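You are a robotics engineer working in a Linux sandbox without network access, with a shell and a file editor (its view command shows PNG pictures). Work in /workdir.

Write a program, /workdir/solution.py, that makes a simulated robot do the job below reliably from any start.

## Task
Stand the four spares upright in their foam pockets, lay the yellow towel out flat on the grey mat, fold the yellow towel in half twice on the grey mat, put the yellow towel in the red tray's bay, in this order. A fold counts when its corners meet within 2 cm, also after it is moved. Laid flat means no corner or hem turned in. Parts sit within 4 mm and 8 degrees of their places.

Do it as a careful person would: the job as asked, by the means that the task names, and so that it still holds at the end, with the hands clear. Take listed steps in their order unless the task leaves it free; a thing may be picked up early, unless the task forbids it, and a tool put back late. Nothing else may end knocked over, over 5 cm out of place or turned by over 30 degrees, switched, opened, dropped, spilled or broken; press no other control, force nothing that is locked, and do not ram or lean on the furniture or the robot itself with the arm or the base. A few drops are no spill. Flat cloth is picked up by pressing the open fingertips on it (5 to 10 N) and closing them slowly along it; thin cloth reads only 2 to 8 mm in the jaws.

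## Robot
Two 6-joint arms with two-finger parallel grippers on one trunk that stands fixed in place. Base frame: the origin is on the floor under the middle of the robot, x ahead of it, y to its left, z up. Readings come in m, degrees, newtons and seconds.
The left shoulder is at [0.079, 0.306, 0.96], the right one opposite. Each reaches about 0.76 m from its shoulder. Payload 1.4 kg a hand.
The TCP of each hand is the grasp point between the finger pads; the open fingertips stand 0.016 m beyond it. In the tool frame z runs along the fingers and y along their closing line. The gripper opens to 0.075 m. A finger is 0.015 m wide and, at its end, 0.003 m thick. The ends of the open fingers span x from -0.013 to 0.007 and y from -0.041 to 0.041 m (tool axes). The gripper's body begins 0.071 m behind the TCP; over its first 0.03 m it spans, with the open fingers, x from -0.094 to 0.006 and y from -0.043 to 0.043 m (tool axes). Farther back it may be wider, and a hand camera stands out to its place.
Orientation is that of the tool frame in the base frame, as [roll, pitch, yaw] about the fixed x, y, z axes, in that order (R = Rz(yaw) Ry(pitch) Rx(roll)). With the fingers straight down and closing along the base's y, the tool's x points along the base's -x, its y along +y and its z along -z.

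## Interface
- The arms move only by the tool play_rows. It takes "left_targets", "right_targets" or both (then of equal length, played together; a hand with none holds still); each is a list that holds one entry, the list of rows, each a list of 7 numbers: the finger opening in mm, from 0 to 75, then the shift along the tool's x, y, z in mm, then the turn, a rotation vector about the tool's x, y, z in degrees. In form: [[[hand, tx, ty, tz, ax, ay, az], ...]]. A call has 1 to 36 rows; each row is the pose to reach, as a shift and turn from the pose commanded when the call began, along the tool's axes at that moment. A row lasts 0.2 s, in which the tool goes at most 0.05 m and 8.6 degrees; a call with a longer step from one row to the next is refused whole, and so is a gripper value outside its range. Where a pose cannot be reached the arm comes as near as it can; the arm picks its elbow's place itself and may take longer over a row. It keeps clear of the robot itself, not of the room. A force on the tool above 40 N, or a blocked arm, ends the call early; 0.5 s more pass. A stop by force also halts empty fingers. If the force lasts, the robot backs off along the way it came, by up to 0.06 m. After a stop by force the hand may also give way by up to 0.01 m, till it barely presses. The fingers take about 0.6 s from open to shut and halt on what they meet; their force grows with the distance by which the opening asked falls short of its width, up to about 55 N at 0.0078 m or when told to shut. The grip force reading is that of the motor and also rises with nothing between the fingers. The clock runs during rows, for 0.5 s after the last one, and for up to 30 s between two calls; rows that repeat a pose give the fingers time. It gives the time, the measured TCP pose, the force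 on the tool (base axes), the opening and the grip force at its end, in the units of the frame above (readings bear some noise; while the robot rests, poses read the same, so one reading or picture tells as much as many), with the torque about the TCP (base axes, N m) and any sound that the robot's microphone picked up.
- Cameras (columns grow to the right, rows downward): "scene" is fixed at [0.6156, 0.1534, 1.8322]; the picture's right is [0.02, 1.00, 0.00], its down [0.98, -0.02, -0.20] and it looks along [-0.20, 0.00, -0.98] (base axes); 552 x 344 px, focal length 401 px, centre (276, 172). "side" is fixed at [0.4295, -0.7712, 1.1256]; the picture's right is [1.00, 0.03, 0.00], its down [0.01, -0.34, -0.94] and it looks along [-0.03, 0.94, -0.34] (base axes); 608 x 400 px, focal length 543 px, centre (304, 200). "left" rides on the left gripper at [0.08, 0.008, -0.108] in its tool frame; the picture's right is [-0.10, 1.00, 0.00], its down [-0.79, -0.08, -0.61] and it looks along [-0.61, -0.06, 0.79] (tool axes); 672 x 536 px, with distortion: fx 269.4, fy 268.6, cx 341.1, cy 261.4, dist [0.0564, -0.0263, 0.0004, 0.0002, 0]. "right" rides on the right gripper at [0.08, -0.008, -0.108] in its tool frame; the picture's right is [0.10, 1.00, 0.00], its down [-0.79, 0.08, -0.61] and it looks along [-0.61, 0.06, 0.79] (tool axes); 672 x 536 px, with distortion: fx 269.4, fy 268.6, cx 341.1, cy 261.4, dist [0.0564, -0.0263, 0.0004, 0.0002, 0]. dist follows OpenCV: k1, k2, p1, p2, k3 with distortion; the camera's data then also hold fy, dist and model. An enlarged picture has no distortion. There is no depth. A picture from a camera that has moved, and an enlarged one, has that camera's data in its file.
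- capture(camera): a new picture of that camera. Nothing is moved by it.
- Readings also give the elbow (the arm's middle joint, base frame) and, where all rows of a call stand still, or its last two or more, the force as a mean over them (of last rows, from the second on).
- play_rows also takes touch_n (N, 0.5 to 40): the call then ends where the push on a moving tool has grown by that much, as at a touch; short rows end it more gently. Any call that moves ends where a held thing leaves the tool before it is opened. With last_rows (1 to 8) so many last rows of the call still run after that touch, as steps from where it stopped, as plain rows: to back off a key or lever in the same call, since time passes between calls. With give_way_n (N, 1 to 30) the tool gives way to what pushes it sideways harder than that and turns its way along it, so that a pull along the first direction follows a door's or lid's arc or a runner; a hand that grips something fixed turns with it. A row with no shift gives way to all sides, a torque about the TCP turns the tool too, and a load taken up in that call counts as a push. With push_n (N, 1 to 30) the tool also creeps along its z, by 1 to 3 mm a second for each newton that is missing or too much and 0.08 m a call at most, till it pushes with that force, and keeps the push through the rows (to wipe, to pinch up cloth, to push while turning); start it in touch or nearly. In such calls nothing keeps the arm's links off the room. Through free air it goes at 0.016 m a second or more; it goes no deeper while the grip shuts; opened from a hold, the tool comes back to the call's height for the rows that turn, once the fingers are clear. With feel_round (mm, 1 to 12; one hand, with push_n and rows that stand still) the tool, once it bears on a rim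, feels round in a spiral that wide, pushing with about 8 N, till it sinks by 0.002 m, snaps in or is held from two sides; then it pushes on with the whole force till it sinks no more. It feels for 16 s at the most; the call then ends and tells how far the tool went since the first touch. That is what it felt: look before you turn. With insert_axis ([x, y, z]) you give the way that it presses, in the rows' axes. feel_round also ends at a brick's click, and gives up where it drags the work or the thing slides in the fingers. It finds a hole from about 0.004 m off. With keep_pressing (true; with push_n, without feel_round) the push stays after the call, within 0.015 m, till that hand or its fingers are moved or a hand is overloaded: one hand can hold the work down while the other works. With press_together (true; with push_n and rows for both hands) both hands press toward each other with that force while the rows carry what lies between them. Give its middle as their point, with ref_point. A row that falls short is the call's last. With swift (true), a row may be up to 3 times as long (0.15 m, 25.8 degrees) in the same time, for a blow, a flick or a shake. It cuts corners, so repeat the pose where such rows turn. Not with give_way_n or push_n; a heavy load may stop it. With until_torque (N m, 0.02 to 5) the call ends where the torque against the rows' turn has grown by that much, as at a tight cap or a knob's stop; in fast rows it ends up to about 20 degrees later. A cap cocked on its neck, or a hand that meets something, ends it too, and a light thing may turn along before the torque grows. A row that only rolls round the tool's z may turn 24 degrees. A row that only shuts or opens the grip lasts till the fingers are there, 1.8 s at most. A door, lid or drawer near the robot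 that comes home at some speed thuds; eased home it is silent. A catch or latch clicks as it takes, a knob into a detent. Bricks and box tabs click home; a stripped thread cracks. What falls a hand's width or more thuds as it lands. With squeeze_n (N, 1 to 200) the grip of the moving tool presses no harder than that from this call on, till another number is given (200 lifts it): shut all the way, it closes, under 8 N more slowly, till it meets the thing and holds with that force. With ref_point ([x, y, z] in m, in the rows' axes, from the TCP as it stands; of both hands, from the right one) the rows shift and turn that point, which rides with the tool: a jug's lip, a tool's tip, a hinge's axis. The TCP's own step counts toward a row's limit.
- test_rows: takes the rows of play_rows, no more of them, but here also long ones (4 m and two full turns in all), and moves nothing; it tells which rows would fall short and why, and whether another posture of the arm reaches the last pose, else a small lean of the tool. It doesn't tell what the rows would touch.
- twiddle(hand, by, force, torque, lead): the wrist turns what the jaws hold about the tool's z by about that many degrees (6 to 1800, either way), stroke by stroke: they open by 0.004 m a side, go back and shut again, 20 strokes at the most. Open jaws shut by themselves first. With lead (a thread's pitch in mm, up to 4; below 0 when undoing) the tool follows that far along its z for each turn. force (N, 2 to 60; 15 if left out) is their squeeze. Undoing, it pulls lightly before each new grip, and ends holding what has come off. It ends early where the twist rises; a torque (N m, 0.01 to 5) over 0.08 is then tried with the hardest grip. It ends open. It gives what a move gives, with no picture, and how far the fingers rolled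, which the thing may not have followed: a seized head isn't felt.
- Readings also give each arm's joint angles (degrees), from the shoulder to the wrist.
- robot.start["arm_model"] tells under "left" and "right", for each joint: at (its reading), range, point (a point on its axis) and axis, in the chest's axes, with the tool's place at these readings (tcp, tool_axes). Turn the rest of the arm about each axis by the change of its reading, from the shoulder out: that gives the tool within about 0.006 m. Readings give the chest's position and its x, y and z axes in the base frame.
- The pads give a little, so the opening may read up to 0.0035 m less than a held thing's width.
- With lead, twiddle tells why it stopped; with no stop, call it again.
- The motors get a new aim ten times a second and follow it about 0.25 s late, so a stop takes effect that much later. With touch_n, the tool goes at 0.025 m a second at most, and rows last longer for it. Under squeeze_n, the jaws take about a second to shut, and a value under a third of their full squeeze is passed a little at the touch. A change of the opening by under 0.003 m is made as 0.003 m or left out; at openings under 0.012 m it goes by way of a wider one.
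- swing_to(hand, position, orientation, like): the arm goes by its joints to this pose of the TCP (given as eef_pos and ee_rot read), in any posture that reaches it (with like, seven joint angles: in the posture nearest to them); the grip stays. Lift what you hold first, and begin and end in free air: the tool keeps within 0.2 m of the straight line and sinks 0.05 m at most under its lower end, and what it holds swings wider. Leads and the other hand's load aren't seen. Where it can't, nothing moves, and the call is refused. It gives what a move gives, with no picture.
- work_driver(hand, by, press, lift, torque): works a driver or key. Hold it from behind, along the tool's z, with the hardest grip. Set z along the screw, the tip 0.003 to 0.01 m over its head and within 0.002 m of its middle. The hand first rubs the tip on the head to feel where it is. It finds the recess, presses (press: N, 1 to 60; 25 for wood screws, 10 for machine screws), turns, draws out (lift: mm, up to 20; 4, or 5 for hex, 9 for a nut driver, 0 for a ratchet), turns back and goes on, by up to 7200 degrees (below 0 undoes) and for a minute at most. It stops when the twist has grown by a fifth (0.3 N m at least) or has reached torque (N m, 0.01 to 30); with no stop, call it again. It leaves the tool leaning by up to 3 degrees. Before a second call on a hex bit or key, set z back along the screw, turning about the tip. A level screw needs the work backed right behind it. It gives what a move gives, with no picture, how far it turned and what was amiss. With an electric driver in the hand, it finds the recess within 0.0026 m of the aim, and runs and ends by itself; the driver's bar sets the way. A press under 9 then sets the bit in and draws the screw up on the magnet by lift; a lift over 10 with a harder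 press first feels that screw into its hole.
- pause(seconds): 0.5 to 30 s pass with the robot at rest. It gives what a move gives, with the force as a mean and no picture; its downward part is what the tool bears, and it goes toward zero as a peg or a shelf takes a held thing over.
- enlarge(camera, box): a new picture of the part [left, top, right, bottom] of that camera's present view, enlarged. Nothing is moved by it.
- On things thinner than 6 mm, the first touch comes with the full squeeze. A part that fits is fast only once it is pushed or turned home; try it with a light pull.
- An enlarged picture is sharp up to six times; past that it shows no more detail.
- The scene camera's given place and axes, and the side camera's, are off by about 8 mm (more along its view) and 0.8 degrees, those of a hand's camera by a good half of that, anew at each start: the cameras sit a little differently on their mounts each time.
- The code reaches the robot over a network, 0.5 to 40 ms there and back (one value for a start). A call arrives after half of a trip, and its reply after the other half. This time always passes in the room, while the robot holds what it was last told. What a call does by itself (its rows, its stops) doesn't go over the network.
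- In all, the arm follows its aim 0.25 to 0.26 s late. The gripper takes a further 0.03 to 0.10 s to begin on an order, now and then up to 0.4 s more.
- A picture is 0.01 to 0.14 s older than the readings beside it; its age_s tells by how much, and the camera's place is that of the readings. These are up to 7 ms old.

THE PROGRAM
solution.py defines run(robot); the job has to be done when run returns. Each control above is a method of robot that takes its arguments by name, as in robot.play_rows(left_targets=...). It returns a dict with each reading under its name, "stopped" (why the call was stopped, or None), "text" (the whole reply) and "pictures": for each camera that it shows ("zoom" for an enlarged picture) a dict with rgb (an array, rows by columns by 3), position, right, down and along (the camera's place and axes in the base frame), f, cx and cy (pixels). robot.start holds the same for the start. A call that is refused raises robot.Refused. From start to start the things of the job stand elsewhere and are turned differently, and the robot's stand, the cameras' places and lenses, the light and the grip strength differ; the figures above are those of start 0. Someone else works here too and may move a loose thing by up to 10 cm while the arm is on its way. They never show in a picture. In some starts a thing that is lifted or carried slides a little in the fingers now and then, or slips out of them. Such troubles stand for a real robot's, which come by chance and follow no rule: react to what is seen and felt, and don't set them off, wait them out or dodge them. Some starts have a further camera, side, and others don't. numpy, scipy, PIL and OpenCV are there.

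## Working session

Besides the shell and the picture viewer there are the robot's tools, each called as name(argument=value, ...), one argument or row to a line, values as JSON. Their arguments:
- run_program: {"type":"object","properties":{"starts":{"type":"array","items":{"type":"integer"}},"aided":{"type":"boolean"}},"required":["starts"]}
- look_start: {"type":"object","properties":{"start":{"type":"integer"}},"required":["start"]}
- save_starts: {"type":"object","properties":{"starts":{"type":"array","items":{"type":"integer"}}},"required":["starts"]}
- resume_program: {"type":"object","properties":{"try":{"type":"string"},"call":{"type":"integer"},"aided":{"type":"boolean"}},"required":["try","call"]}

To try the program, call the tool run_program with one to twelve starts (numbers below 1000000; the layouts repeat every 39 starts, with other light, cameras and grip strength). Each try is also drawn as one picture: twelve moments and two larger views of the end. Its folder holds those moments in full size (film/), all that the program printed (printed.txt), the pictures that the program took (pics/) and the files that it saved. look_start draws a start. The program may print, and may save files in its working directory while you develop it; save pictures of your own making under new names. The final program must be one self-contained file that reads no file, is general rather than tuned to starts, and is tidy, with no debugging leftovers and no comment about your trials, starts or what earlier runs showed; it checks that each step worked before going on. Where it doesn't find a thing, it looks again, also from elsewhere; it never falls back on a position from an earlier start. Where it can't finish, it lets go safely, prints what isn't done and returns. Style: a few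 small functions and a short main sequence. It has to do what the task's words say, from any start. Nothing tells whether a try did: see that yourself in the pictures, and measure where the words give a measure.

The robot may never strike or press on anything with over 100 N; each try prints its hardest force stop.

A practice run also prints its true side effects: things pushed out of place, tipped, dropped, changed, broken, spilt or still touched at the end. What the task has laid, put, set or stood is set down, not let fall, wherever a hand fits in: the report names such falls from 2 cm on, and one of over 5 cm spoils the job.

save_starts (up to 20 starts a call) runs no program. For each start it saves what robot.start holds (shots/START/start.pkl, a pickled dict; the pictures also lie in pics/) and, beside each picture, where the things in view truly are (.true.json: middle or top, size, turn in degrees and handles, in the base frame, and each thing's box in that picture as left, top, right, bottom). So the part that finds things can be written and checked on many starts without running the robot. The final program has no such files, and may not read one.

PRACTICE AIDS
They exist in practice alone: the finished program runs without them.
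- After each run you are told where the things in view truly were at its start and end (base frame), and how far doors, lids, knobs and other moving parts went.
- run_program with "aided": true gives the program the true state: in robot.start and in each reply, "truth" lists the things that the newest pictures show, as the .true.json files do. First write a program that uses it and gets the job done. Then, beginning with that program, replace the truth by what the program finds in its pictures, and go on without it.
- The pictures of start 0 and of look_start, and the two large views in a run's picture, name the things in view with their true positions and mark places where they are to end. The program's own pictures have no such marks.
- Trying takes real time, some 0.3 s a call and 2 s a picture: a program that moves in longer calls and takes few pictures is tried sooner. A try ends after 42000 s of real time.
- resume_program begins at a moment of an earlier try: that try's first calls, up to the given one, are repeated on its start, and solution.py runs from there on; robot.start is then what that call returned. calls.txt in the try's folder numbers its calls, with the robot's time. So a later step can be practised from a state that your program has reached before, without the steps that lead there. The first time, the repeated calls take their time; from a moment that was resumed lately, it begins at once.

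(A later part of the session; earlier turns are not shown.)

```bash
cd /workdir; cat src/e_spare_sight.py src/f_spare_plans.py
```

```text
# ---------------------------------------------------------------- finding the spares

POCKET_PLAY = 0.00175
HONEY, PRINTED = YELLOW | AMBER, UNSEEN << 1
POSTURES = ((0, 0), (0.26, 1), (0.4, 1), (np.pi / 2, 0), (np.pi / 2, 1), (np.pi, 0))  # lean, and whether it may vary


def section(size):
    """32 points anticlockwise round a circle or, if the size's sides differ, a rectangle."""
    ring = np.array([heading(k * np.pi / 16) for k in range(32)])
    return ring / (1 if size[0] == size[1] else np.abs(ring).max(1, keepdims=True)) * [size[0], size[1], 0] / 2


def edge_rows(starts, ends, inner, outer):
    return np.c_[(starts + ends) / 2, ends - starts, inner, outer]


def moved_edges(edges, pose):
    return np.c_[placed(pose, edges[:, :3]), edges[:, 3:6] @ pose[1].T, edges[:, 6:]]


def fit_pose(view, edges, pose, prior, reaches):
    """The pose near this one at which edge samples, given in its frame, fit the view; and the share that agrees.

    The reaches tell how far, in metres, each round of the fit looks for the edges."""
    def model(x):
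        return view.pose, moved_edges(edges, shifted(pose, x, pose[0]))

    sight = (pose[0] - view.pose[0]) @ pose[1]
    change, _, agreeing = fit_edges(view, model, prior, np.int32(np.multiply(reaches, view.focal[0] / norm(sight)) + 2))
    lengths = np.linalg.norm(np.cross(edges[:, 3:6], sight), axis=1)
    return shifted(pose, change, pose[0]), lengths[agreeing].sum() / lengths.sum()


def fit_foam(view, spares, pose, prior):
    """The foam's pose as the rims of its pockets show it, where no spare hides them."""
    for spare in spares:
        if spare.pose:
            hidden = cv2.convexHull(np.int32(view.project(placed(spare.pose, 1.04 * spare.hull))))
            cv2.fillConvexPoly(view.classes, hidden, UNSEEN)
    rims = np.vstack([edge_rows(s.rim, np.roll(s.rim, -1, 0), [DULL] * 32, [DULL] * 32) for s in spares])
    return fit_pose(view, rims, pose, prior, np.sqrt(prior[0, 0]) * np.array([1.6, 1, 0.5, 0.25, 0.15]))


class Spare:
    """A spare: its shape as a mesh of coloured faces, the place of its pocket, and where it was last seen.

    Its surfaces run from the middle of its foot to that of its top, each to a share of its width and height."""

    def __init__(self, name, size, pocket, marks, surfaces, squeeze, crest=0.0, reversible=False):
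        self.name, self.size, self.pocket, self.marks = name, np.array(size), pocket, marks
        self.squeeze, self.reversible, self.round, self.pose = squeeze, reversible, size[0] == size[1], None
        profile, colours = [np.zeros(2)], []
        for width, height, colour in surfaces:
            count = int(norm((profile[-1] - (width, height)) * [size[1] / 2, size[2]]) / 0.005) + 1
            profile += list(np.linspace(profile[-1], (width, height), count + 1)[1:])
            colours += [[colour] * 32] * count
        mesh = np.array([section(size) * width + (height - 0.5) * size[2] * Z for width, height in profile])
        self.quads = np.array([mesh[:-1], np.roll(mesh[:-1], -1, 1), np.roll(mesh[1:], -1, 1), mesh[1:]])
        self.middles = self.quads.mean(0)
        self.normals = np.cross(self.quads[2] - self.quads[0], self.quads[3] - self.quads[1]) / 2
        self.sure = np.array(colours)
        self.maybe = np.select([self.sure & PRINTED > 0, self.sure == HONEY], [ANY, HONEY | WOOD], self.sure)
        self.sure &= ANY
        self.vivid = self.sure[0, 0] & ~DULL
        self.hull = np.vstack([section(size)[::2] + up * Z for up in np.linspace(-0.5, 0.5, 4) * size[2]])
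        self.hull = np.vstack([self.hull, (size[2] / 2 + crest) * Z])
        self.rim = section(self.size + POCKET_PLAY) + pocket * Y

    def seat(self, foam):
        """The spare's pose in its pocket, from the pose of the foam's top."""
        return compose(foam, (np.array([0, self.pocket, POCKET_FLOOR - FOAM_TOP + self.size[2] / 2]), np.eye(3)))

    def is_seated(self, foam):
        if self.pose is None:
            return False
        off, R = compose(inverse(self.seat((foam.centre, foam.axes))), self.pose)
        return norm(off[:2]) < 0.004 and off[2] < 0.007 and tilt(R[:, 2]) < 0.12 and (self.round or abs(R[0, 1]) < 0.12)

    def match(self, view, centres, turns):
        """For each pose, the area of the faces that show in their colours less that of those that don't."""
        middles, normals = (v.reshape(-1, 3)[::3] for v in (self.middles, self.normals))
        sure, maybe = self.sure.ravel()[::3], self.maybe.ravel()[::3]
        sight = (view.pose[0] - centres)[:, None] @ turns - middles
        area = ((sight * normals).sum(2) / np.linalg.norm(sight, axis=2)).clip(0)
        classes = view.classes_at(view.project(centres[:, None] + middles @ turns.transpose(0, 2, 1)))
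        return (area * (1 * (classes & sure > 0) - (classes & (maybe | UNSEEN) == 0))).sum(1), area @ (sure > 0)

    def likeness(self, view, pose):
        gain, area = self.match(view, pose[0][None], pose[1][None])
        return gain[0] / area[0]

    def search(self, view, seed, ground, lean, free):
        """The pose with this lean, resting on the ground near the seed, that best matches the view's colours."""
        random = np.random.default_rng(0)
        spins, azimuths = random.integers(0, 4, 240) * np.pi / 2, random.uniform(0, 2 * np.pi, 240)
        turns = Rotation.from_euler("zxz", np.c_[spins, np.full(240, lean), azimuths]).as_matrix()
        centres = seed + random.normal(0, 0.008, (240, 3))
        for scatter in (1.2, 0.8, 0.5, 0.3, 0.2, 0):
            centres[:, 2] -= ground.gaps(centres[:, None] + 0.9 * self.hull @ turns.transpose(0, 2, 1)).min(1) - 0.002
            best = np.tile(np.argsort(-self.match(view, centres, turns)[0])[:10], 12)
            nudges = random.normal(0, scatter, (120, 6)) * (np.arange(120) >= 10)[:, None]
            centres = centres[best] + 0.003 * nudges[:, :3]
            turns = Rotation.from_rotvec([0.1 * free, 0.1 * free, 0.2] * nudges[:, 3:]).as_matrix() @ turns[best]
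        return centres[0], turns[0]

    def edges(self, eye):
        """Samples of the outline, the borders between colours and the top's rim, for an eye in the spare's frame."""
        facing, rows = ((eye - self.middles) * self.normals).sum(2) > 0, []
        top = self.normals[..., 2] > 0.9 * np.linalg.norm(self.normals, axis=2)
        for k, shift in enumerate(((1, 0), (0, -1), (-1, 0), (0, 1))):
            starts, ends = self.quads[k], self.quads[(k + 1) % 4]
            open_to, sure, maybe, rim = (np.roll(v, shift, (0, 1)) for v in (facing, self.sure, self.maybe, top))
            border = (sure > 0) & (sure & self.sure == 0) | rim & ~top & (k == 2)
            outer = np.where(open_to, maybe, ANY & ~self.sure & ~self.vivid)
            shown = facing & (self.sure > 0) & (starts != ends).any(2) & (~open_to | border) & (outer > 0)
            rows.append(edge_rows(starts[shown], ends[shown], self.maybe[shown], outer[shown]))
        return np.vstack(rows)

    def fit(self, view, pose, wobble):
        """The pose near this one at which the spare's edges fit a close view, and a score for it."""
        for reaches in ((0.005, 0.004), (0.003, 0.002), (0.001, 0.0006, 0.0006)):
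            edges, prior = self.edges(placed(inverse(pose), view.pose[0])), spread(0.003, 0.003, 0.002, wobble)
            pose, support = fit_pose(view, edges, pose, prior, reaches)
        return pose, support + self.likeness(view, pose)

    def find(self, view, ground, near, top):
        """Looks for the spare near a point, expecting its top in that direction; tells whether it is there."""
        fits = []
        for lean, free in POSTURES:
            centre, found = self.search(view, near, ground, lean, free)
            for R in [found] + [found * [1, -1, -1]] * (lean == np.pi / 2):
                if R[:, 2] @ top > 0 or not self.reversible:
                    pose, score = self.fit(view, (centre, R), [0.015 + 0.1 * free] * 2 + [0.1])
                    change = norm(pose[1][:, 2] - top)
                    fits.append((score - 0.05 * free - 0.02 * change - min(0.1, 0.3 * change), pose))
        score, pose = max(fits, key=lambda fit: fit[0])
        note("   find", self.name, pose[0], round(np.degrees(tilt(pose[1][:, 2]))), [(round(np.degrees(tilt(f[1][1][:, 2]))), round(float(f[0]), 2)) for f in fits])  #dbg
        self.pose = pose if score > 0.85 else None
        return self.pose is not None

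    def sightings(self, view, ground, others):
        """Places on the table, away from the others, where a wide view may show the spare."""
        grid = level_grid(ground.table.centre + 0.03 * Z, ground.table.size, 0.003)
        masks = [(view.classes_at(view.project(grid)) & mark > 0).astype(np.float32) for mark in self.marks]
        peaks = np.max([cv2.GaussianBlur(m, (0, 0), 3.5) - 2 * cv2.GaussianBlur(m, (0, 0), 12) for m in masks], 0)
        for _ in range(6):
            for point in others:
                peaks[np.linalg.norm((grid - point)[..., :2], axis=2) < 0.028] = -1
            others = [grid.reshape(-1, 3)[peaks.argmax()]]
            poses = [self.search(view, others[0], ground, lean, 0) for lean in (0, np.pi / 2)]
            likeness, centre = max((self.likeness(view, pose), list(pose[0])) for pose in poses)
            if likeness > 0.3:
                yield np.array(centre)


def make_spares():
    box = [(1, 0, GREEN), (1, 1, GREEN), (0.9, 1, GREEN), (0, 1, GREEN | PRINTED)]
    jar = [(1, 0, HONEY), (1, 0.705, HONEY), (1.005, 1, WHITE), (0.8, 1, WHITE), (0, 1, WHITE | PRINTED)]
    reel = [(1, 0, BLUE), (1, 0.06, BLUE), (1, 0.8, PRINTED), (1, 0.94, ANY & ~BLUE), (1, 1, BLUE), (0, 1, BLUE)]
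    capacitor = [(1.02, 0, WHITE), (1.02, 0.98, WHITE), (0.91, 1.01, WHITE), (0, 1.01, DARK)]
    return [Spare("crimp box", (0.052, 0.028, 0.032), -0.028, [GREEN], box, 20),
            Spare("flux jar", (0.042, 0.042, 0.0333), 0.030, [WHITE, WHITE | AMBER], jar, 30),
            Spare("solder reel", (0.036, 0.036, 0.034), 0.084, [BLUE], reel, 30, reversible=True),
            Spare("capacitor", (0.030, 0.030, 0.050), -0.082, [WHITE, WHITE | DARK], capacitor, 30, crest=0.006)]


# ---------------------------------------------------------------- planning a spare's move

YAWS = np.array([turn(Z * k * np.pi / 12) for k in range(24)])


def awkwardness(arm, points, turns):
    """How hard poses are for an arm, by their reach, their lean and the roll of the wrist."""
    out = (points - arm.base) * [1, 1, 0]
    reach = np.linalg.norm(out, axis=-1, keepdims=True)
    lean = np.clip(3.7 * (reach - 0.45), 0, 0.8)
    slant = np.linalg.norm(turns[..., 2] - np.sin(lean) * out / reach + np.cos(lean) * Z, axis=-1)
    roll = 1 + (turns[..., 0] * out / reach).sum(-1)
    return slant + 0.15 * roll ** 2 + 4 * (np.abs(reach[..., 0] - 0.36) - 0.1).clip(0)


def grasps(spare):
    """Poses of the fingertips in the spare's frame that come from above, each with the width that it holds."""
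    up = spare.pose[1][2]
    for closing in YAWS @ heading(bearing(np.cross(up, Z))) if spare.round else (X, Y, -X, -Y):
        for pitch in np.arange(-16, 16) * np.pi / 16:
            R = hand_down(closing, pitch)
            if abs(closing @ up) < 0.35 and R[:, 2] @ up < -0.55:
                depth = spare.size[2] - 0.027 if abs(pitch) < 0.3 else 0.011
                middle = np.clip(-3 * R[2, 2], -1, 1) * (spare.size[2] / 2 - depth) * Z
                yield (middle + R @ [0.002, 0, 0.008], R), norm(spare.size * closing)


def spots(rig, spare, ground, hand, handy):
    """Clear level places on the mat and in the bay, with their prices; handy ones are in the right hand's reach."""
    grid = level_grid(rig.bench.mat.centre - 0.1 * Y, (0.39, 0.72), 0.015).reshape(-1, 3)
    tops = ground.at(grid[:, None] + np.vstack([section((size, size)) for size in (0.03, 0.06, 0.09)]))
    grid[:, 2] = tops.min(1)
    reach, passing = (np.linalg.norm((grid - rig.arm[h].base)[:, :2], axis=1) for h in (hand, "right"))
    prices = (np.linalg.norm(grid - spare.pose[0], axis=1) + 4 * (np.abs(reach - 0.36) - 0.06).clip(0)
              + 4 * (0.28 - grid[:, 0]).clip(0) + (passing > 0.47) * (99 if handy else 0.5) + 99 * (passing < 0.22)
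              + 99 * (np.ptp(tops, axis=1) > 0.001) + 99 * (grid[:, 2] > BAY_FLOOR + 0.001))
    for _ in range(8):
        best = prices.argmin()
        if prices[best] < 99:
            yield grid[best], prices[best]
        prices[np.linalg.norm(grid - grid[best], axis=1) < 0.04] = 99


class Move:
    """A way for a hand to take a spare, and to put it in its "pocket", "stand" it or "lay" it somewhere else."""

    def __init__(self, rig, spare, hand, aim):
        self.rig, self.spare, self.hand, self.aim, self.arm = rig, spare, hand, aim, rig.arm[hand]
        self.ground = rig.terrain.including([other for other in rig.spares if other is not spare])
        self.grasp = self.target = self.width = self.opening = None

    def room(self, pose, opening, margin):
        return self.ground.gaps(placed(pose, hand_points(round(opening, 3))), margin).min()

    def holds(self, steady):
        """The best ways to take the spare; with steady, near to how the hand is turned now."""
        ways = []
        for grasp, width in grasps(self.spare):
            pose = compose(self.spare.pose, grasp)
            price = awkwardness(self.arm, *pose) + abs(pose[1][2, 1]) + steady * norm(pose[1] - self.arm.pose[1]) / 2
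            if price < 3 and (self.aim != "pocket" or grasp[1][2, 2] < -0.97):
                for play, margin, extra in ((0.02, 0.008, 0), (0.014, 0.004, 0.25), (0.008, 0.002, 0.6)):
                    if self.room(pose, width + play, margin) > 0.001:
                        ways.append((price + extra, grasp, width, width + play))
                        break
        ways.sort(key=lambda way: way[0])
        return [way for way in ways[:60] if self.arm.reaches(compose(self.spare.pose, way[1]))]

    def targets(self, grasp, places):
        """Poses in which the spare, held like this, could be set down, with their prices."""
        rest = np.eye(3)
        if self.aim == "lay":
            rest = aligned(-at_height(grasp[1][:, 2], 0), Z)
        turns = self.rig.bench.foam.axes @ YAWS[::12 if self.aim == "pocket" and not self.spare.round else 1] @ rest
        for place, price in places:
            centre = place - (self.spare.hull @ rest[2]).min() * Z
            prices = price + awkwardness(self.arm, centre + turns @ grasp[0], turns @ grasp[1])
            prices += 2 * turns[:, :, 2] @ unit(at_height(centre - self.arm.base, 0))
            yield from ((p, (centre, R)) for p, R in zip(prices, turns))

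    def choose(self, holds):
        """Settles on the easiest of these holds together with a target; tells whether there is one."""
        places = [(at_height(self.rig.bench.foam.point(0, self.spare.pocket), POCKET_FLOOR), 0)]
        if self.aim != "pocket" and holds:
            places = list(spots(self.rig, self.spare, self.ground, self.hand, self.spare.pose[1][2, 2] > 0.8))
        ways = [(hold[0] + price, target, hold) for hold in holds for price, target in self.targets(hold[1], places)]
        tries = 0
        for _, target, (_, grasp, width, opening) in sorted(ways, key=lambda way: way[0])[:4000]:
            pose = compose(target, grasp)
            if tries < 120 and self.room(pose, width + 0.008, 0.002 if self.aim == "pocket" else 0.01) > 0.001:
                tries += 1
                if self.arm.reaches(pose):
                    self.grasp, self.target, self.width, self.opening = grasp, target, width, opening
                    note("plan", self.spare.name, self.hand, self.aim, f"price {_:.2f} tries {tries} pick tilt {np.degrees(tilt(-compose(self.spare.pose, grasp)[1][:, 2])):.0f} place tilt {np.degrees(tilt(-pose[1][:, 2])):.0f} open {opening - width:.3f}", target[0])  #dbg
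                    return True
        return False

    def route(self):
        """Poses that carry the spare low over the bench, round what stands high, to just above its target."""
        chain, start, end = self.arm.true, self.arm.pose[0], raised(compose(self.target, self.grasp), 0.03)
        shares = np.linspace(0, 1, int(norm(end[0] - start) / 0.04) + 3)[1:]
        turns = [chain.pose(self.arm.q + share * (chain.solve(end) - self.arm.q))[0][1] for share in shares]
        body = np.vstack([hand_points(round(self.width, 3)), placed(inverse(self.grasp), self.spare.hull)])
        routes = []
        for bend in np.linspace(-0.6, 0.6, 13):
            line = at_height(end[0] - start, 0)
            points = start + np.outer(shares, end[0] - start) + np.outer(np.sin(np.pi * shares), np.cross(line, Z) * bend)
            lifts = (0.015 - self.ground.gaps(points[:, None] + body @ np.transpose(turns, (0, 2, 1)), 0.015).min(1)).clip(0)
            points[:, 2] += ndimage.maximum_filter1d(lifts, 3)
            risk = (np.abs(np.linalg.norm((points - self.arm.base)[:, :2], axis=1) - 0.38) - 0.14).clip(0)
            risk += (self.ground.table.outside(points) + 0.05).clip(0)
            routes.append((points[:, 2].mean() + 2 * risk.mean() + 0.02 * abs(bend), list(zip(points, turns))))
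        route = min(routes, key=lambda pair: pair[0])[1]
        return [(at_height(start, max(start[2], route[0][0][2])), self.arm.pose[1])] + route


def plan_move(rig, spare, near=None):
    """The move that takes the spare furthest on its way to its pocket, if there is one; near is a hand above it."""
    hands = sorted(HANDS, key=lambda hand: norm(rig.arm[hand].base - spare.pose[0]))
    aims = ("stand",) if spare.pose[1][2, 2] > 0.8 else ("stand", "lay")
    for aim, hand in [("pocket", "right")] + [(aim, hand) for aim in aims for hand in hands]:
        move = Move(rig, spare, hand, aim)
        if move.choose(move.holds(steady=hand == near)):
            return move
    raise Trouble(f"the {spare.name} cannot be taken where it lies")
```

```bash
cd /workdir; cat src/g_spare_moves.py dev/aid.py solution.py dev/t21.py dev/lib.py
```

```text
# ---------------------------------------------------------------- moving the spares

def locate(rig, spare, wide):
    """Finds a spare in its pocket or elsewhere, from a wide scene view and close ones; tells whether it did."""
    board, others = rig.bench.board, [s.pose[0] for s in rig.spares if s is not spare and s.pose]
    for near in spare.sightings(wide, rig.terrain, others):
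        off_board = near - board.point(np.clip(board.local(near)[0], -0.1, 0.1), 0)
        if spare.find(rig.overview(near, 0.07), rig.terrain, near, unit(Z + unit(at_height(off_board, 0)))):
            return True
    return False


def locate_from_hands(rig, spare):
    """Looks for a spare with the hands' cameras, from a few places above the bench."""
    others = [s.pose[0] for s in rig.spares if s.pose]
    for hand, ahead, aside in (("left", 0.3, 0.1), ("left", 0.3, -0.15), ("right", 0.3, 0.15), ("right", 0.3, -0.1)):
        rig.park([OTHER[hand]])
        rig.travel({hand: (at_height(rig.arm[hand].base + [ahead, aside, 0], 1.0), hand_down(Y))})
        view = rig.look(hand)
        for near in spare.sightings(view, rig.terrain, others):
            if spare.find(view, rig.terrain, near, Z):
                return


def survey(rig):
    """Maps the bench and finds the spares; returns those that are not in their pockets."""
    rig.park()
    bench, wide = rig.bench, rig.overview(rig.bench.mat.centre, 0.4)
    bench.follow(wide)
    close, foam = rig.overview(bench.foam.centre, 0.13), (bench.foam.centre, bench.foam.axes)
    rig.terrain = Terrain(bench, rig.spares)
    for spare in rig.spares:
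        seat, spare.pose = spare.seat(foam), None
        if spare.likeness(close, seat) > 0.2:
            spare.find(close, rig.terrain, seat[0], Z)
    (centre, R), share = fit_foam(close, rig.spares, foam, spread(0.003, 0.003, 1e-4, 1e-4, 1e-4, 0.01))
    note("survey foam", ((centre - foam[0]) * 1000).round(1), round(share, 2))  #dbg
    if share > 0.25:
        bench.foam = Rect(centre, bearing(R[:, 0]), FOAM_SIZE)
    rig.terrain = Terrain(bench, rig.spares)
    rig.terrain.heap_up(wide, YELLOW, 0.075)
    rig.terrain.heap_up(wide, NAVY, 0.14)
    for spare in rig.spares:
        if not spare.pose and not locate(rig, spare, wide):
            locate_from_hands(rig, spare)
    tell(rig, "survey")  #dbg
    return [spare for spare in rig.spares if not spare.is_seated(bench.foam)]


def close_look(rig, hand, centre, radius=0.055):
    return rig.enlarge(hand, rig.look(hand), centre, radius)


def way_up(pose, height):
    """The pose of a hand that is drawn back by this much, upward between the planes of its fingers."""
    closing = pose[1][:, 1]
    return pose[0] + height * unit(Z - closing[2] * closing), pose[1]


def approach(rig, spare):
    """Brings a hand above the spare and looks at it until the plan holds; returns the move."""
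    move = plan_move(rig, spare)
    for _ in range(4):
        hand, aimed = move.hand, compose(spare.pose, move.grasp)
        rig.park([OTHER[hand]])
        rig.arm[hand].opening = move.opening
        rig.travel({hand: way_up(aimed, 0.05)})
        if not spare.find(close_look(rig, hand, spare.pose[0]), rig.terrain, spare.pose[0], spare.pose[1][:, 2]):
            break
        tell(rig, "approach", spare)  #dbg
        move = plan_move(rig, spare, near=hand)
        goal = compose(spare.pose, move.grasp)
        if move.hand == hand and norm(goal[0] - aimed[0]) < 0.015 and norm(goal[1] - aimed[1]) < 0.6:
            return move
    raise Trouble(f"the {spare.name} is not where it was seen")


def holds_spare(arm):
    return arm.opening == 0 and arm.width > 0.02


def look_at_hold(move, radius=0.055):
    """Measures how the spare sits in the fingers, where it may have slid or swung; returns the view."""
    arm, spare = move.arm, move.spare
    if not holds_spare(arm):
        raise Trouble(f"the {spare.name} is not in the fingers")
    view = close_look(move.rig, move.hand, compose(arm.pose, inverse(move.grasp))[0], radius)
    expected, pad, best = compose(arm.pose, inverse(move.grasp)), placed(arm.pose, -0.008 * Z), (0.0, None)
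    for swing, slide in [(0, 0)] + [(a, b) for a in (0, 0.3, -0.3, 0.7, -0.7) for b in (0.0, 0.007)][1:]:
        pose, score = spare.fit(view, shifted(expected, np.r_[-slide * Z, swing * arm.pose[1][:, 1]], pad), [0.06] * 3)
        best = max(best, (score, pose), key=lambda pair: pair[0])
        if score > 1.5:
            break
    spare.pose = best[1] if best[0] > 0.9 else expected
    move.grasp, move.width = compose(inverse(spare.pose), arm.pose), arm.width
    note("   hold", round(best[0], 2), (arm.pose[1].T @ (spare.pose[0] - expected[0]) * 1000).round(1), np.degrees(arm.pose[1].T @ angle_of(spare.pose[1] @ expected[1].T)).round(1), arm.width); tell(move.rig, "hold", spare)  #dbg
    return view


def pick_up(move):
    rig, hand, goal = move.rig, move.hand, compose(move.spare.pose, move.grasp)
    rig.move({hand: [way_up(goal, 0.025), goal]}, step=0.015, opening=move.opening)
    rig.settle({hand: goal}, 0.002, 1)
    if norm(move.arm.pose[0] - goal[0]) > 0.007:
        raise Trouble(f"the fingers did not get round the {move.spare.name}")
    rig.grip([hand], 0.0, squeeze_n=move.spare.squeeze)
    move.grasp = compose(inverse(move.spare.pose), move.arm.pose)
    move.grasp[0][:] -= move.grasp[1][:, 1] * (move.grasp[1][:, 1] @ move.grasp[0])
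    if LOOKS: look_at_hold(move)  #dbg
    rig.lift([hand], 0.022, step=0.012)
    look_at_hold(move)


def bring(move):
    """Carries the spare to above a target that suits the way it is held."""
    if not move.choose([(0, move.grasp, move.width, move.opening)]):
        raise Trouble(f"there is no place for the {move.spare.name} as it is held")
    move.rig.move({move.hand: move.route()}, step=0.042)


def release(move, play):
    """Opens the fingers, draws them up, and looks how the spare has come to rest."""
    rig, hand, spare = move.rig, move.hand, move.spare
    spare.pose = compose(move.arm.pose, inverse(move.grasp))
    rig.grip([hand], min(0.075, move.arm.width + play))
    rig.withdraw(hand, 0.05)
    spare.find(close_look(rig, hand, spare.pose[0]), rig.terrain, spare.pose[0], spare.pose[1][:, 2])
    tell(rig, "released", spare)  #dbg


def set_down(move):
    bring(move)
    look_at_hold(move)
    goal = compose(move.target, move.grasp)
    move.rig.move({move.hand: [raised(goal, 0.008), raised(goal, -0.002)]}, step=0.008)
    move.rig.settle({move.hand: raised(goal, -0.002)}, 0.004, 1)
    release(move, 0.014)


def insert(move):
    """Lines the spare up with its pocket by sight, lowers it, and feels it in if it rests on the rim."""
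    rig, hand, arm, spare = move.rig, move.hand, move.arm, move.spare
    bring(move)
    foam, depth = (rig.bench.foam.centre, rig.bench.foam.axes), FOAM_TOP - POCKET_FLOOR
    spin = foam[1].T @ move.target[1]
    for height in (0.012, 0.004, 0.003, None):
        view = look_at_hold(move, 0.075)
        seen, share = fit_foam(view, rig.spares, foam, spread(0.002, 0.002, 0.001, 0.003, 0.003, 0.005))
        centre, R = spare.seat(seen)
        goal = compose((centre, R @ spin), move.grasp)
        off = placed(spare.pose, -spare.size[2] / 2 * Z) - at_height(centre, FOAM_TOP)
        note("   line", round(share, 2), "foam", ((seen[0] - foam[0]) * 1000).round(1), "off", (off * 1000).round(1), "rot", np.degrees(angle_of(spare.pose[1] @ (R @ spin).T)).round(1))  #dbg
        if height is None or height < 0.004 and norm(off[:2]) < 0.0007:
            break
        rig.move({hand: raised(goal, depth + height)}, step=0.008)
    rig.move({hand: raised(goal, -0.002)}, step=0.003)
    note("INSERT direct", spare.name, ((arm.pose[0] - goal[0]) * 1000).round(1), (off * 1000).round(1))  #dbg
    if arm.pose[0][2] > goal[0][2] + depth / 2:
        if LOOKS: look_at_hold(move, 0.075)  #dbg
        rig.feel_in(hand)
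        note("INSERT felt", spare.name, ((arm.pose[0] - goal[0]) * 1000).round(1), rig.last["text"].replace("\n", " | ")[:600])  #dbg
    if LOOKS: look_at_hold(move, 0.075)  #dbg
    release(move, 0.009)


def seat_spare(rig, spare):
    """Moves the spare, from one hand to the other and upright as needed, until it stands in its pocket."""
    for _ in range(5):
        move = approach(rig, spare)
        try:
            pick_up(move)
            (insert if move.aim == "pocket" else set_down)(move)
        except Trouble:
            abandon(move)
            raise
        if not spare.pose or spare.is_seated(rig.bench.foam):
            return


def abandon(move):
    """Sets a spare that is still held down on what lies under it, and takes the hand away."""
    rig, arm = move.rig, move.arm
    if holds_spare(arm):
        points = placed(compose(arm.pose, inverse(move.grasp)), move.spare.hull)
        rig.lift([move.hand], -move.ground.gaps(points).min(), step=0.008)
    rig.grip([move.hand], min(0.075, max(arm.width + 0.01, move.width)))
    rig.withdraw(move.hand, 0.05)


def stand_spares(rig):
    """Stands every spare in its pocket; tells whether they all are."""
    failures = {spare: 0 for spare in rig.spares}
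    for _ in range(20):
        loose = survey(rig)
        if not loose:
            return True
        spare = min(loose, key=lambda s: (s.pose is None, failures[s]))
        failures[spare] += 1
        try:
            if spare.pose:
                seat_spare(rig, spare)
        except Trouble as trouble:
            print("Trying again:", trouble)
            note("TROUBLE", rig.t, trouble)  #dbg
        if rig.t > LIMIT: break  #dbg
    return not survey(rig)
LOOKS=True
def which(robot):
    import glob,json
    f=robot.start['pictures']['scene']['position']
    for d in glob.glob('/workdir/shots/*/pics/000_scene.json'):
        if np.allclose(json.load(open(d))['position'],f,atol=1e-4): return int(d.split('/')[3])
def to_bench(rig,P):
    M=np.array(rig.truth['grey mat']['top']); return rig.bench.mat.centre+(np.array(P)-M)@rig.bench.mat.axes.T
def report(rig,o):
    b=o.box(); s=f"box {(b.size*1000).round()} at {((b.centre-rig.bench.mat.centre)[:2]*1000).round()} yaw {np.degrees(b.yaw):.1f} area {o.area/np.prod(TOWEL_SIZE):.3f}"
    t=getattr(rig,'truth',{}).get('yellow towel')
    if t:
        C=to_bench(rig,t['own_corners']); s+=f" TRUE {np.round((C-rig.bench.mat.centre)*1000).astype(int).tolist()} open {t['lies_open']} d01,12,23,30,02,13={[round(1000*norm((C[i]-C[j])[:2])) for i,j in ((0,1),(1,2),(2,3),(3,0),(0,2),(1,3))]}"
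    note('TOWEL',rig.kept,rig.t,s)
def rel(rig,p): return np.round((p-rig.bench.mat.centre)*1000).astype(int).tolist()
def glance(rig,tag):
    rig.call('enlarge',camera='scene',box=[0,0,*rig.scene['rgb'].shape[1::-1]])
    t=getattr(rig,'truth',{}).get('yellow towel')
    if t: note('GLANCE',tag,rig.t,rel(rig,to_bench(rig,t['own_corners'])),{h:(rel(rig,a.pose[0]),a.width) for h,a in rig.arm.items() if a.opening==0})
def true_part(rig,name):
    t=rig.truth[name]; return to_bench(rig,t['centre']),t
LIMIT=600; FEEL=[10,3]
TN={'crimp box':'crimp box','flux jar':'flux jar','solder reel':'small solder reel','capacitor':'white run capacitor'}
def tell(rig,tag,spare=None):
    for s in [spare] if spare else rig.spares:
        t=getattr(rig,'truth',{}).get(TN[s.name]); line=f"{tag} {s.name} t={rig.t} "
        if s.pose: line+=f"at {s.pose[0].round(3)} tilt {np.degrees(tilt(s.pose[1][:,2])):.1f} seat {((s.pose[0]-s.seat((rig.bench.foam.centre,rig.bench.foam.axes))[0])*1000).round(1)} {s.is_seated(rig.bench.foam)}"
        else: line+='NOT FOUND'
        if t and 'grey mat' in rig.truth:
            c=to_bench(rig,t['centre']); line+=f" | true tilt {t['tilt']} foot {t['foot_top_z'][0]}"
            line+=f" err {((s.pose[0]+s.pose[1][:,2]*(.003 if s.name=='capacitor' else 0)-c)*1000).round(1)}" if s.pose else f" at {c}"
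        note('SPARE',line)
import glob
for _f in sorted(glob.glob('/workdir/src/[a-z]_*.py'))+['/workdir/dev/aid.py']: exec(compile(open(_f).read(),_f,'exec'))
NAMES=['small solder reel','flux jar','crimp box','white run capacitor']
def aim(rig,hand,p,twist=0.0):
    arm=rig.arm[hand]; out=unit(at_height(p-arm.base,0)); r=norm((p-arm.base)[:2])
    return p,turn(np.cross(out,Z)*max(0,(r-0.46)*3.7))@hand_down(turn(Z*twist)@np.cross(Z,out))
def collect(rig):
    B=rig.bench; M=B.mat.centre; rig.park()
    rig.overview(M+(-0.03,0.28,0),0.25); rig.overview(B.tray.point(-0.135,0),0.13)
    pos={n:true_part(rig,n)[0] for n in NAMES}
    for n in NAMES: rig.overview(pos[n],0.09)
    for i,n in enumerate(NAMES):
        goal={'left':aim(rig,'left',pos[n]+0.1*Z,(-0.5,0.5,0,0)[i])}
        if i<2: goal['right']=aim(rig,'right',at_height(B.tray.point(-0.135,(-0.05,0.05)[i]),0.85+0.02*i),(-1.2,-1.5)[i])
        rig.travel(goal)
        v=rig.look('left'); rig.enlarge('left',v,pos[n],0.06)
        if i<2: v=rig.look('right'); rig.enlarge('right',v,B.tray.point(-0.135,(-0.05,0.05)[i]),0.08)
def run(robot):
    global P
    k=which(robot); rig=Rig(robot); rig.get_bearings(); collect(rig)
    if k not in (6,9,16,19,2,7,14,17): return
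    rng=np.random.default_rng(k); tried=[]
    while rig.t<400:
        try:
            o=see_towel(rig)
            if not lies_flat(rig,o): spread_towel(rig,o,tried); continue
            P=dict(tab1=rng.choice([0.014,0.018]),inset2=rng.choice([0.04,0.06]),tab2=rng.choice([0.02,0.026]),tab3=rng.choice([0.028,0.036])); note('PARAMS',P)
            fold_away(rig,o); fold_across(rig,see_towel(rig)); stow(rig,see_towel(rig)); see_towel(rig); note('STOWED')
        except Trouble as e: note('TROUBLE',e); put_down(rig)
exec(open('/workdir/dev/fake.py').read())
def note(*a):
    if a[0]=='plan': LAST[0]=' '.join(str(x) for x in a[2:])
LAST=['']
def setup(k,rng=None):
    rig=fake_rig(k); B=rig.bench; rig.terrain=Terrain(B,rig.spares); pic=rig.robot.start['pictures']['scene']; b=Bench(pic)
    v=View(pic,(b.eye[0]+B.mat.centre-b.mat.centre,b.eye[1])).classify(b.grey); rig.terrain.heap_up(v,YELLOW,.075); rig.terrain.heap_up(v,NAVY,.14)
    for s in rig.spares:
        t=rig.T.get(TN[s.name])
        if not t: continue
        c=np.array(t['centre']); away=unit(at_height(c-B.board.point(np.clip(B.board.local(c)[0],-.1,.1),0),0))
        R=turn(np.cross(Z,away)*np.radians(t['tilt']))@turn(Z*np.radians(t['yaw']+90)); s.pose=(c-R[:,2]*(.003 if s.name=='capacitor' else 0),R)
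    return rig
def chain(rig,s):
    out=[]
    for i in range(4):
        t0=time.time()
        try: m=plan_move(rig,s)
        except Trouble as e: out.append(f'FAIL {time.time()-t0:.1f}s'); return out
        a=m.arm; p=raised(compose(s.pose,m.grasp),.022); a.q=a.true.solve(p); a.pose=a.true.pose(a.q)[0]; r=m.route()
        miss=max(norm(a.nearest(g)[0]-g[0]) for g in r); top=max(g[0][2] for g in r)-compose(m.target,m.grasp)[0][2]
        out.append(f'{LAST[0]} {time.time()-t0:.1f}s up {top:.3f} miss {miss:.3f}'); s.pose=m.target
        if m.aim=='pocket': break
    return out
if __name__=='__main__':
  for k in map(int,sys.argv[1:]):
    rig=setup(k); print('==',k,rig.bench.mat.centre[:2])
    for s in rig.spares:
        if s.pose: h=f"{s.name[:5]} {s.pose[0][:2].round(2)} T{np.degrees(tilt(s.pose[1][:,2])):.0f}"; print(h,'\n      '.join(chain(rig,s)))
import sys,glob,json,re,pickle; sys.path[:0]=['/workdir/dev','/workdir']
for _f in sorted(glob.glob('/workdir/src/[a-z]_*.py')): exec(compile(open(_f).read(),_f,'exec'))
from mont import mont
from vis0 import load,truth
np.set_printoptions(precision=4,suppress=True,linewidth=200)
def note(*a): pass
PAL={GREY:(128,128,128),DARK:(30,30,30),WHITE:(255,255,255),WOOD:(130,180,220),RED:(0,0,255),PALE:(150,200,120),YELLOW:(0,220,255),GREEN:(0,160,0),BLUE:(255,60,0),NAVY:(120,40,0),AMBER:(0,130,255)}
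def paint(v):
    im=np.zeros(v.rgb.shape,np.uint8)
    for k,c in PAL.items(): im[v.classes==k]=c
    return im
def bgr(v): return v.rgb[...,::-1].astype(np.uint8).copy()
def dots(im,uv,c=(255,0,255),r=1,s=1):
    for u in np.asarray(uv).reshape(-1,2): cv2.circle(im,(int(((u[0]+.5)*s-.5)*16),int(((u[1]+.5)*s-.5)*16)),int(16*r),c,-1,cv2.LINE_AA,4)
    return im
class Obj: pass
def old_grey(f,B):
    d=f.rsplit('/',1)[0]; tag=f.split('_')[-1][:-4]
    if tag=='near': tag=glob.glob(f"{d}/v{int(f.split('/v')[-1][:3])-1:03d}_*")[0].split('_')[-1][:-4]
    k=pickle.load(open(sorted(glob.glob(f'{d}/v*_{tag}.pkl'))[0],'rb')); return View(k['picture'],k['pose']).find_grey(B.mat.centre,0.42)
def kept(f):
    k=pickle.load(open(f,'rb')); B=Bench.__new__(Bench); B.eye=k['bench']['eye']
    for n in ('mat','tray','board'): setattr(B,n,Rect(*k['bench'][n]))
    B.foam=Rect(*k['bench']['foam']) if 'foam' in k['bench'] else Rect(at_height(B.tray.point(FOAM_SHIFT,0),FOAM_TOP),B.tray.yaw,FOAM_SIZE)
    v=View(k['picture'],k['pose']); v.classify(k['grey'] if 'grey' in k else old_grey(f,B))
    return k,B,v
def gain(im): return np.clip(im*min(3,230/np.percentile(im,99)),0,255).astype(np.uint8)
def own_corners(k,B):
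    M=np.array(k['truth']['grey mat']['top']); return B.mat.centre+(np.array(k['truth']['yellow towel']['own_corners'])-M)@B.mat.axes.T
```

```bash
cd /workdir; cat src/h_outline.py src/i_cloth.py; cat dev/fake.py
```

```text
# ---------------------------------------------------------------- the towel's outline

TOWEL_SIZE = (0.275, 0.37)
LAYER = 0.003


class Corner:
    """A point of the outline, the two edges that leave it, and how far it is from a crisp right angle."""

    def __init__(self, point, edges, flaw):
        self.point, self.edges, self.flaw = point, edges, flaw
        self.inward = unit(edges[0] + edges[1])


class Outline:
    """The outline of the towel in a view, as points every 2 mm, anticlockwise."""

    def __init__(self, view, height=TABLE + LAYER):
        mask = cv2.morphologyEx((view.classes == YELLOW).astype(np.uint8), cv2.MORPH_OPEN, np.ones((3, 3)))
        mask = cv2.resize(cv2.GaussianBlur(mask * 255, (0, 0), 0.7), None, fx=3, fy=3)
        contours = cv2.findContours((mask > 128).astype(np.uint8), cv2.RETR_EXTERNAL, cv2.CHAIN_APPROX_NONE)[0]
        if not contours:
            raise Trouble("the towel is not in view")
        pixels = (max(contours, key=cv2.contourArea)[:, 0] - 1) / 3
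        ring = ndimage.gaussian_filter1d(view.on_level(pixels, height), 2, axis=0, mode="wrap")
        area = np.cross(ring, np.roll(ring, -1, 0))[:, 2].sum() / 2
        ring, self.area = ring[::int(np.sign(area))], abs(area)
        way = np.r_[0, np.cumsum(np.linalg.norm(np.diff(ring, axis=0), axis=1))]
        self.points = np.transpose([np.interp(np.arange(0, way[-1], 0.002), way, c) for c in ring.T])
        self.view, self.centre = view, self.points.mean(0)

    def corners(self):
        """The outline's jutting points, the crispest first."""
        def edge(sign):
            near, middle, far = (np.roll(self.points, -sign * k, 0) for k in (3, 11, 20))
            along = (far - near) / np.linalg.norm(far - near, axis=1, keepdims=True).clip(1e-6)
            return along, sum(np.abs(np.cross(along, p - near)[:, 2]) for p in (middle, self.points))

        (ahead, bend_ahead), (behind, bend_behind) = edge(1), edge(-1)
        angle = np.arctan2(np.cross(ahead, behind)[:, 2], (ahead * behind).sum(1)) % (2 * np.pi)
        flaw = np.abs(angle - np.pi / 2) / 0.3 + (bend_ahead + bend_behind) / 0.006
        best = (flaw == ndimage.minimum_filter1d(flaw, 21, mode="wrap")) & (angle < 2.6)
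        found = [Corner(self.points[i], (ahead[i], behind[i]), flaw[i]) for i in np.flatnonzero(best)]
        return sorted(found, key=lambda corner: corner.flaw)

    def tip(self, outward):
        return self.points[(self.points @ outward).argmax()]

    def nearest(self, point):
        return self.points[np.linalg.norm(self.points - point, axis=1).argmin()]

    def box(self):
        """The smallest rectangle round the outline, with its first axis nearest to x."""
        centre, size, degrees = cv2.minAreaRect(self.points[:, :2].astype(np.float32) * 1000)
        quarters = round(degrees / 90)
        size = np.roll(size, quarters) / 1000
        return Rect([*np.divide(centre, 1000), self.centre[2]], np.radians(degrees - 90 * quarters), size)

    def exposure(self, corner, edge):
        """How much of the hem that leaves a corner along this edge can be followed in the picture, from 0 to 1."""
        along, aside = np.arange(0.02, 0.2, 0.002), np.arange(-22, 23) * 0.001
        grid = corner.point + along[:, None, None] * edge + aside[None, :, None] * np.cross(Z, edge)
        tone = self.view.sample(self.view.tone, self.view.project(grid))
        shade = ndimage.gaussian_filter(tone[..., 2] + 0.3 * tone[..., 1], (2.5, 0.5))
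        line, step = np.abs(shade - ndimage.median_filter(shade, (1, 13))), np.abs(np.gradient(shade, axis=1))
        total = -300 * np.abs(aside)
        for i, evidence in enumerate(np.minimum(np.maximum(line, 2 * step) / 0.07, 1)):
            total = evidence + (np.maximum(total, ndimage.maximum_filter1d(total, 3) - 0.3) if i % 2 else total)
        return total.max() / len(along)


# ---------------------------------------------------------------- taking cloth

INSET = 0.014  # how far from a corner its hem is pinched


class Pinch:
    """A way to take a hem: one finger on the mat outside it, the other pressing on the cloth, tab beyond it.

    The hand's camera is to point to the side of camera if it can. In a steady pinch the hand follows the
    closing, so that the pressing finger keeps its place and shifts no layer of the cloth."""

    def __init__(self, rig, hand, hem, inward, camera=None, layers=1, tab=0.024, steady=False, cost=0.0):
        arm, gap = rig.arm[hand], 0.011
        self.hand, self.tab, self.steady, self.opening, self.cost = hand, tab, steady, tab + gap, np.inf
        self.hem, self.inward = at_height(hem, TABLE), unit(at_height(inward, 0))
        self.hem[2] = floor = float(heights(rig.bench, self.hem + 0.01 * self.inward))
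        camera = arm.base - self.hem if camera is None else camera
        ways = []
        for closing in (self.inward, -self.inward):
            for pitch in np.radians([0, 8, -8, 16, -16, 24, -24, 32, -32, 40]):
                for lean in np.radians([0, 6, 12]):
                    wrong_side = hand_down(closing)[:, 0] @ camera < 0
                    ways.append((cost + abs(pitch) + 3 * lean + wrong_side, closing, pitch, lean))
        for price, closing, pitch, lean in sorted(ways, key=lambda way: way[0]):
            lean += np.arctan2(layers * LAYER, tab)
            R = turn(np.cross(self.inward, Z) * lean) @ hand_down(closing, pitch)
            height = floor + np.sin(lean) * self.opening / 2 + abs(np.sin(pitch)) * 0.008
            pose = at_height(self.hem + self.inward * (tab - gap) / 2, height), R
            if headroom(rig.bench, pose, self.opening, rig.things) > 0.002 and arm.reaches(pose):
                self.cost, self.pose, self.closing = price, pose, closing
                break


def hem_pinch(rig, hand, corner, edge, **options):
    """The pinch of one of a corner's edges, close to the corner."""
    inward = corner.inward - edge * (corner.inward @ edge)
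    return Pinch(rig, hand, corner.point + INSET * edge, inward, **options)


def corner_pinch(rig, hand, corner):
    """The easiest way for this hand to take the corner."""
    ways = [Pinch(rig, hand, corner.point, corner.inward, tab=0.03)]
    if ways[0].cost > 0.3:
        ways += [hem_pinch(rig, hand, corner, edge, cost=0.15) for edge in corner.edges]
    return min(ways, key=lambda pinch: pinch.cost)


def holds_cloth(arm):
    return arm.opening == 0 and arm.width > 0.0009


def check_hold(rig, hands):
    if not all(holds_cloth(rig.arm[hand]) for hand in hands):
        raise Trouble("the towel is not in the fingers")


def close_on_cloth(rig, pinches, force=7.0):
    """Presses the open fingers down and closes them slowly."""
    steps = int((max(pinch.opening for pinch in pinches) - 0.014) / 0.004) + 1
    press = np.r_[0.5, 0.85, np.linspace(0.9, 1.1, steps + 4)][:, None] * -force * Z
    paths, openings = {}, {}
    for pinch in pinches:
        arm, (p, R) = rig.arm[pinch.hand], pinch.pose
        low = at_height(p, min(p[2], arm.pose[0][2]) - 0.0015)
        widths = np.r_[[pinch.opening] * 2, np.linspace(pinch.opening, 0.014, steps + 1), 0, 0, 0]
        follow = pinch.steady * (pinch.opening - np.maximum(widths, 0.006)) / 2
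        paths[pinch.hand] = [arm.true.solve((low + s * pinch.inward, R), arm.q, arm.true.range) for s in follow]
        openings[pinch.hand] = widths
    rig.play(paths, openings, {hand: press for hand in paths})
    rig.grip(list(paths), 0.0)


def take(rig, *pinches):
    """Carries out pinches and lifts the cloth a little."""
    if any(pinch.cost == np.inf for pinch in pinches):
        raise Trouble("the towel's hem cannot be reached")
    hands = [pinch.hand for pinch in pinches]

    def above(height):
        return {pinch.hand: (pinch.pose[0] + height * Z, pinch.pose[1]) for pinch in pinches}

    for pinch in pinches:
        rig.arm[pinch.hand].opening = pinch.opening
        note("pinch", pinch.hand, pinch.hem, pinch.inward, round(pinch.cost, 2), pinch.steady, pinch.tab)  #dbg
    rig.travel(above(0.06))
    for hand in hands:
        rig.look(hand)
    rig.move(above(0.02), step=0.025)
    rig.settle(above(0.02), 0.003, 1)
    if any(norm(rig.arm[hand].pose[0] - goal[0]) > 0.012 for hand, goal in above(0.02).items()):
        raise Trouble("the hand did not get to the towel's hem")
    rig.move(above(0.0), step=0.007)
    if LOOKS and pinches[0].steady: [rig.look(hand) for hand in hands]  #dbg
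    close_on_cloth(rig, pinches)
    if LOOKS and pinches[0].steady: [rig.look(hand) for hand in hands]; glance(rig, "closed")  #dbg
    rig.move({p.hand: (rig.arm[p.hand].pose[0] + 0.03 * Z + 0.018 * p.inward, p.pose[1]) for p in pinches}, 0.015)
    if not all(holds_cloth(rig.arm[hand]) for hand in hands):
        rig.move(above(0.012), step=0.015)
        let_go(rig, {pinch.hand: -pinch.inward for pinch in pinches})
        raise Trouble("the pinch missed the towel")


def carry(rig, ways, step=0.03):
    rig.move(ways, step)
    check_hold(rig, ways)


def let_go(rig, outward):
    """Opens the hands a little and takes them up and outward, so that the ends that they held lie down."""
    rig.grip(list(outward), max(rig.arm[hand].width for hand in outward) + 0.013)
    ways = {}
    for hand, direction in outward.items():
        p, R = rig.arm[hand].pose[0], rig.arm[hand].aim[1]
        ways[hand] = [(p + out * direction + up * Z, R) for out, up in ((0.008, 0.014), (0.02, 0.035), (0.02, 0.06))]
    rig.move(ways, step=0.015)


def put_down(rig):
    """Lowers whatever part of the towel is still held onto the middle of the mat, and lets go."""
    holding = [hand for hand in HANDS if holds_cloth(rig.arm[hand])]
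    for hand in holding[:1]:
        rig.grip([OTHER[hand]], 0.03)
        rig.park([OTHER[hand]])
        (p, R), goal = rig.arm[hand].pose, work_centre(rig) + 0.08 * SIDE[hand] * Y
        rig.move({hand: [(at_height(p, max(p[2], TABLE + 0.25)), R), (work_centre(rig) + 0.25 * Z, R),
                         (goal + 0.025 * Z, R)]})
        let_go(rig, {hand: SIDE[hand] * Y})


def work_centre(rig):
    """Where the towel is to lie: on the mat, between the tray and the board, as near the robot as there is room."""
    bench = rig.bench
    near = max(0.30, bench.mat.corners()[:, 0].min() + 0.02)
    y = (bench.tray.corners()[:, 1].max() + bench.board.corners()[:, 1].min()) / 2
    return np.array([near + TOWEL_SIZE[0] / 2, y, TABLE])


def see_towel(rig, free=HANDS):
    """Parks the free hands and finds the towel's outline, first in a wide view and then in a close one."""
    rig.park(free)
    centre = Outline(rig.overview(work_centre(rig), 0.5)).box().centre
    outline = Outline(rig.overview(centre, 0.26))
    report(rig, outline)  #dbg
    return outline
exec(open('/workdir/dev/lib.py').read())
exec(open('/workdir/dev/aid.py').read()); LOOKS=False
VERB=[0]
def note(*a):
    if VERB[0] or not str(a[0]).startswith('   '): print(*a)
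class Fake:
    def __init__(s,k):
        s.start=pickle.load(open(f'/workdir/shots/{k}/start.pkl','rb')); s.t=0; s.w={h:0.075 for h in HANDS}; s.rig=None; s.maxspan=1; s.pos={}
    def play_rows(s,**kw):
        r={'stopped':None}; n=0
        for h in HANDS:
            a=s.rig.arm[h]
            if h not in s.pos: s.pos[h]=[a.command,a.q.copy()]
            if h+'_targets' in kw:
                rows=np.array(kw[h+'_targets'][0]); n=len(rows); assert n<=36
                d=np.diff(np.vstack([np.zeros(7),rows]),axis=0); assert np.linalg.norm(d[:,1:4],axis=1).max()<50.01 and np.linalg.norm(d[:,4:],axis=1).max()<8.7*1.6,'step'
                (p,R),q=s.pos[h]; tcp=p-FINGERTIP*R[:,2]; row=rows[-1]; R2=R@turn(np.radians(row[4:])); pose=(tcp+R@row[1:4]/1000+FINGERTIP*R2[:,2],R2)
                qq=q
                for row in rows:
                    R3=R@turn(np.radians(row[4:])); qc=a.stated.solve((tcp+R@row[1:4]/1000+FINGERTIP*R3[:,2],R3),qq,a.stated.range); qq=qc
                    q=np.clip(q,qc-a.sag-SLACK+BACKLASH,qc-a.sag+SLACK-BACKLASH)
                s.pos[h]=[pose,q]; s.w[h]=max(row[0]/1000,0.003)
            q=s.pos[h][1]; p,R=a.stated.pose(q)[0]; ang=np.zeros(7); ang[JOINTS]=np.degrees(q)
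            r.update({h+'_eef_pos':p-FINGERTIP*R[:,2],h+'_ee_rot':Rotation.from_matrix(R).as_euler('xyz',degrees=True),h+'_joint angles':ang,h+'_grip_width':s.w[h],h+'_gripper_force':50,h+'_force':[0,0,0]})
        s.t+=0.2*n+0.5; r['t']=round(s.t,1); return r
def true_bench(k):
    T=truth(k); B=Bench.__new__(Bench); B.eye=None
    B.mat=Rect(T['grey mat']['top'],0,MAT_SIZE); B.tray=Rect(at_height(T['red call-out tray']['centre'],TRAY_RIM),0,TRAY_SIZE); B.board=Rect(at_height(T['narrow spares board']['centre'],BOARD_TOP),np.radians(T['narrow spares board']['yaw']+90),BOARD_SIZE)
    B.foam=Rect(at_height(B.tray.point(FOAM_SHIFT,0),FOAM_TOP),0,FOAM_SIZE)
    return B,T
def fake_rig(k):
    f=Fake(k); rig=Rig(f); f.rig=rig; rig.bench,rig.T=true_bench(k); rig.look=lambda h:None; rig.overview=lambda *a:None; rig.kept=0; rig.t=0
    move=rig.move
    def mv(ways,*a,**kw):
        r=move(ways,*a,**kw)
        for h,w in ways.items():
            for g in (w if isinstance(w,list) else [w]):
                p,R=rig.arm[h].nearest(g)
                if norm(p-g[0])>0.003: print('  UNREACHED',h,g[0],round(norm(p-g[0]),3))
        return r
    rig.move=mv
    return rig
```

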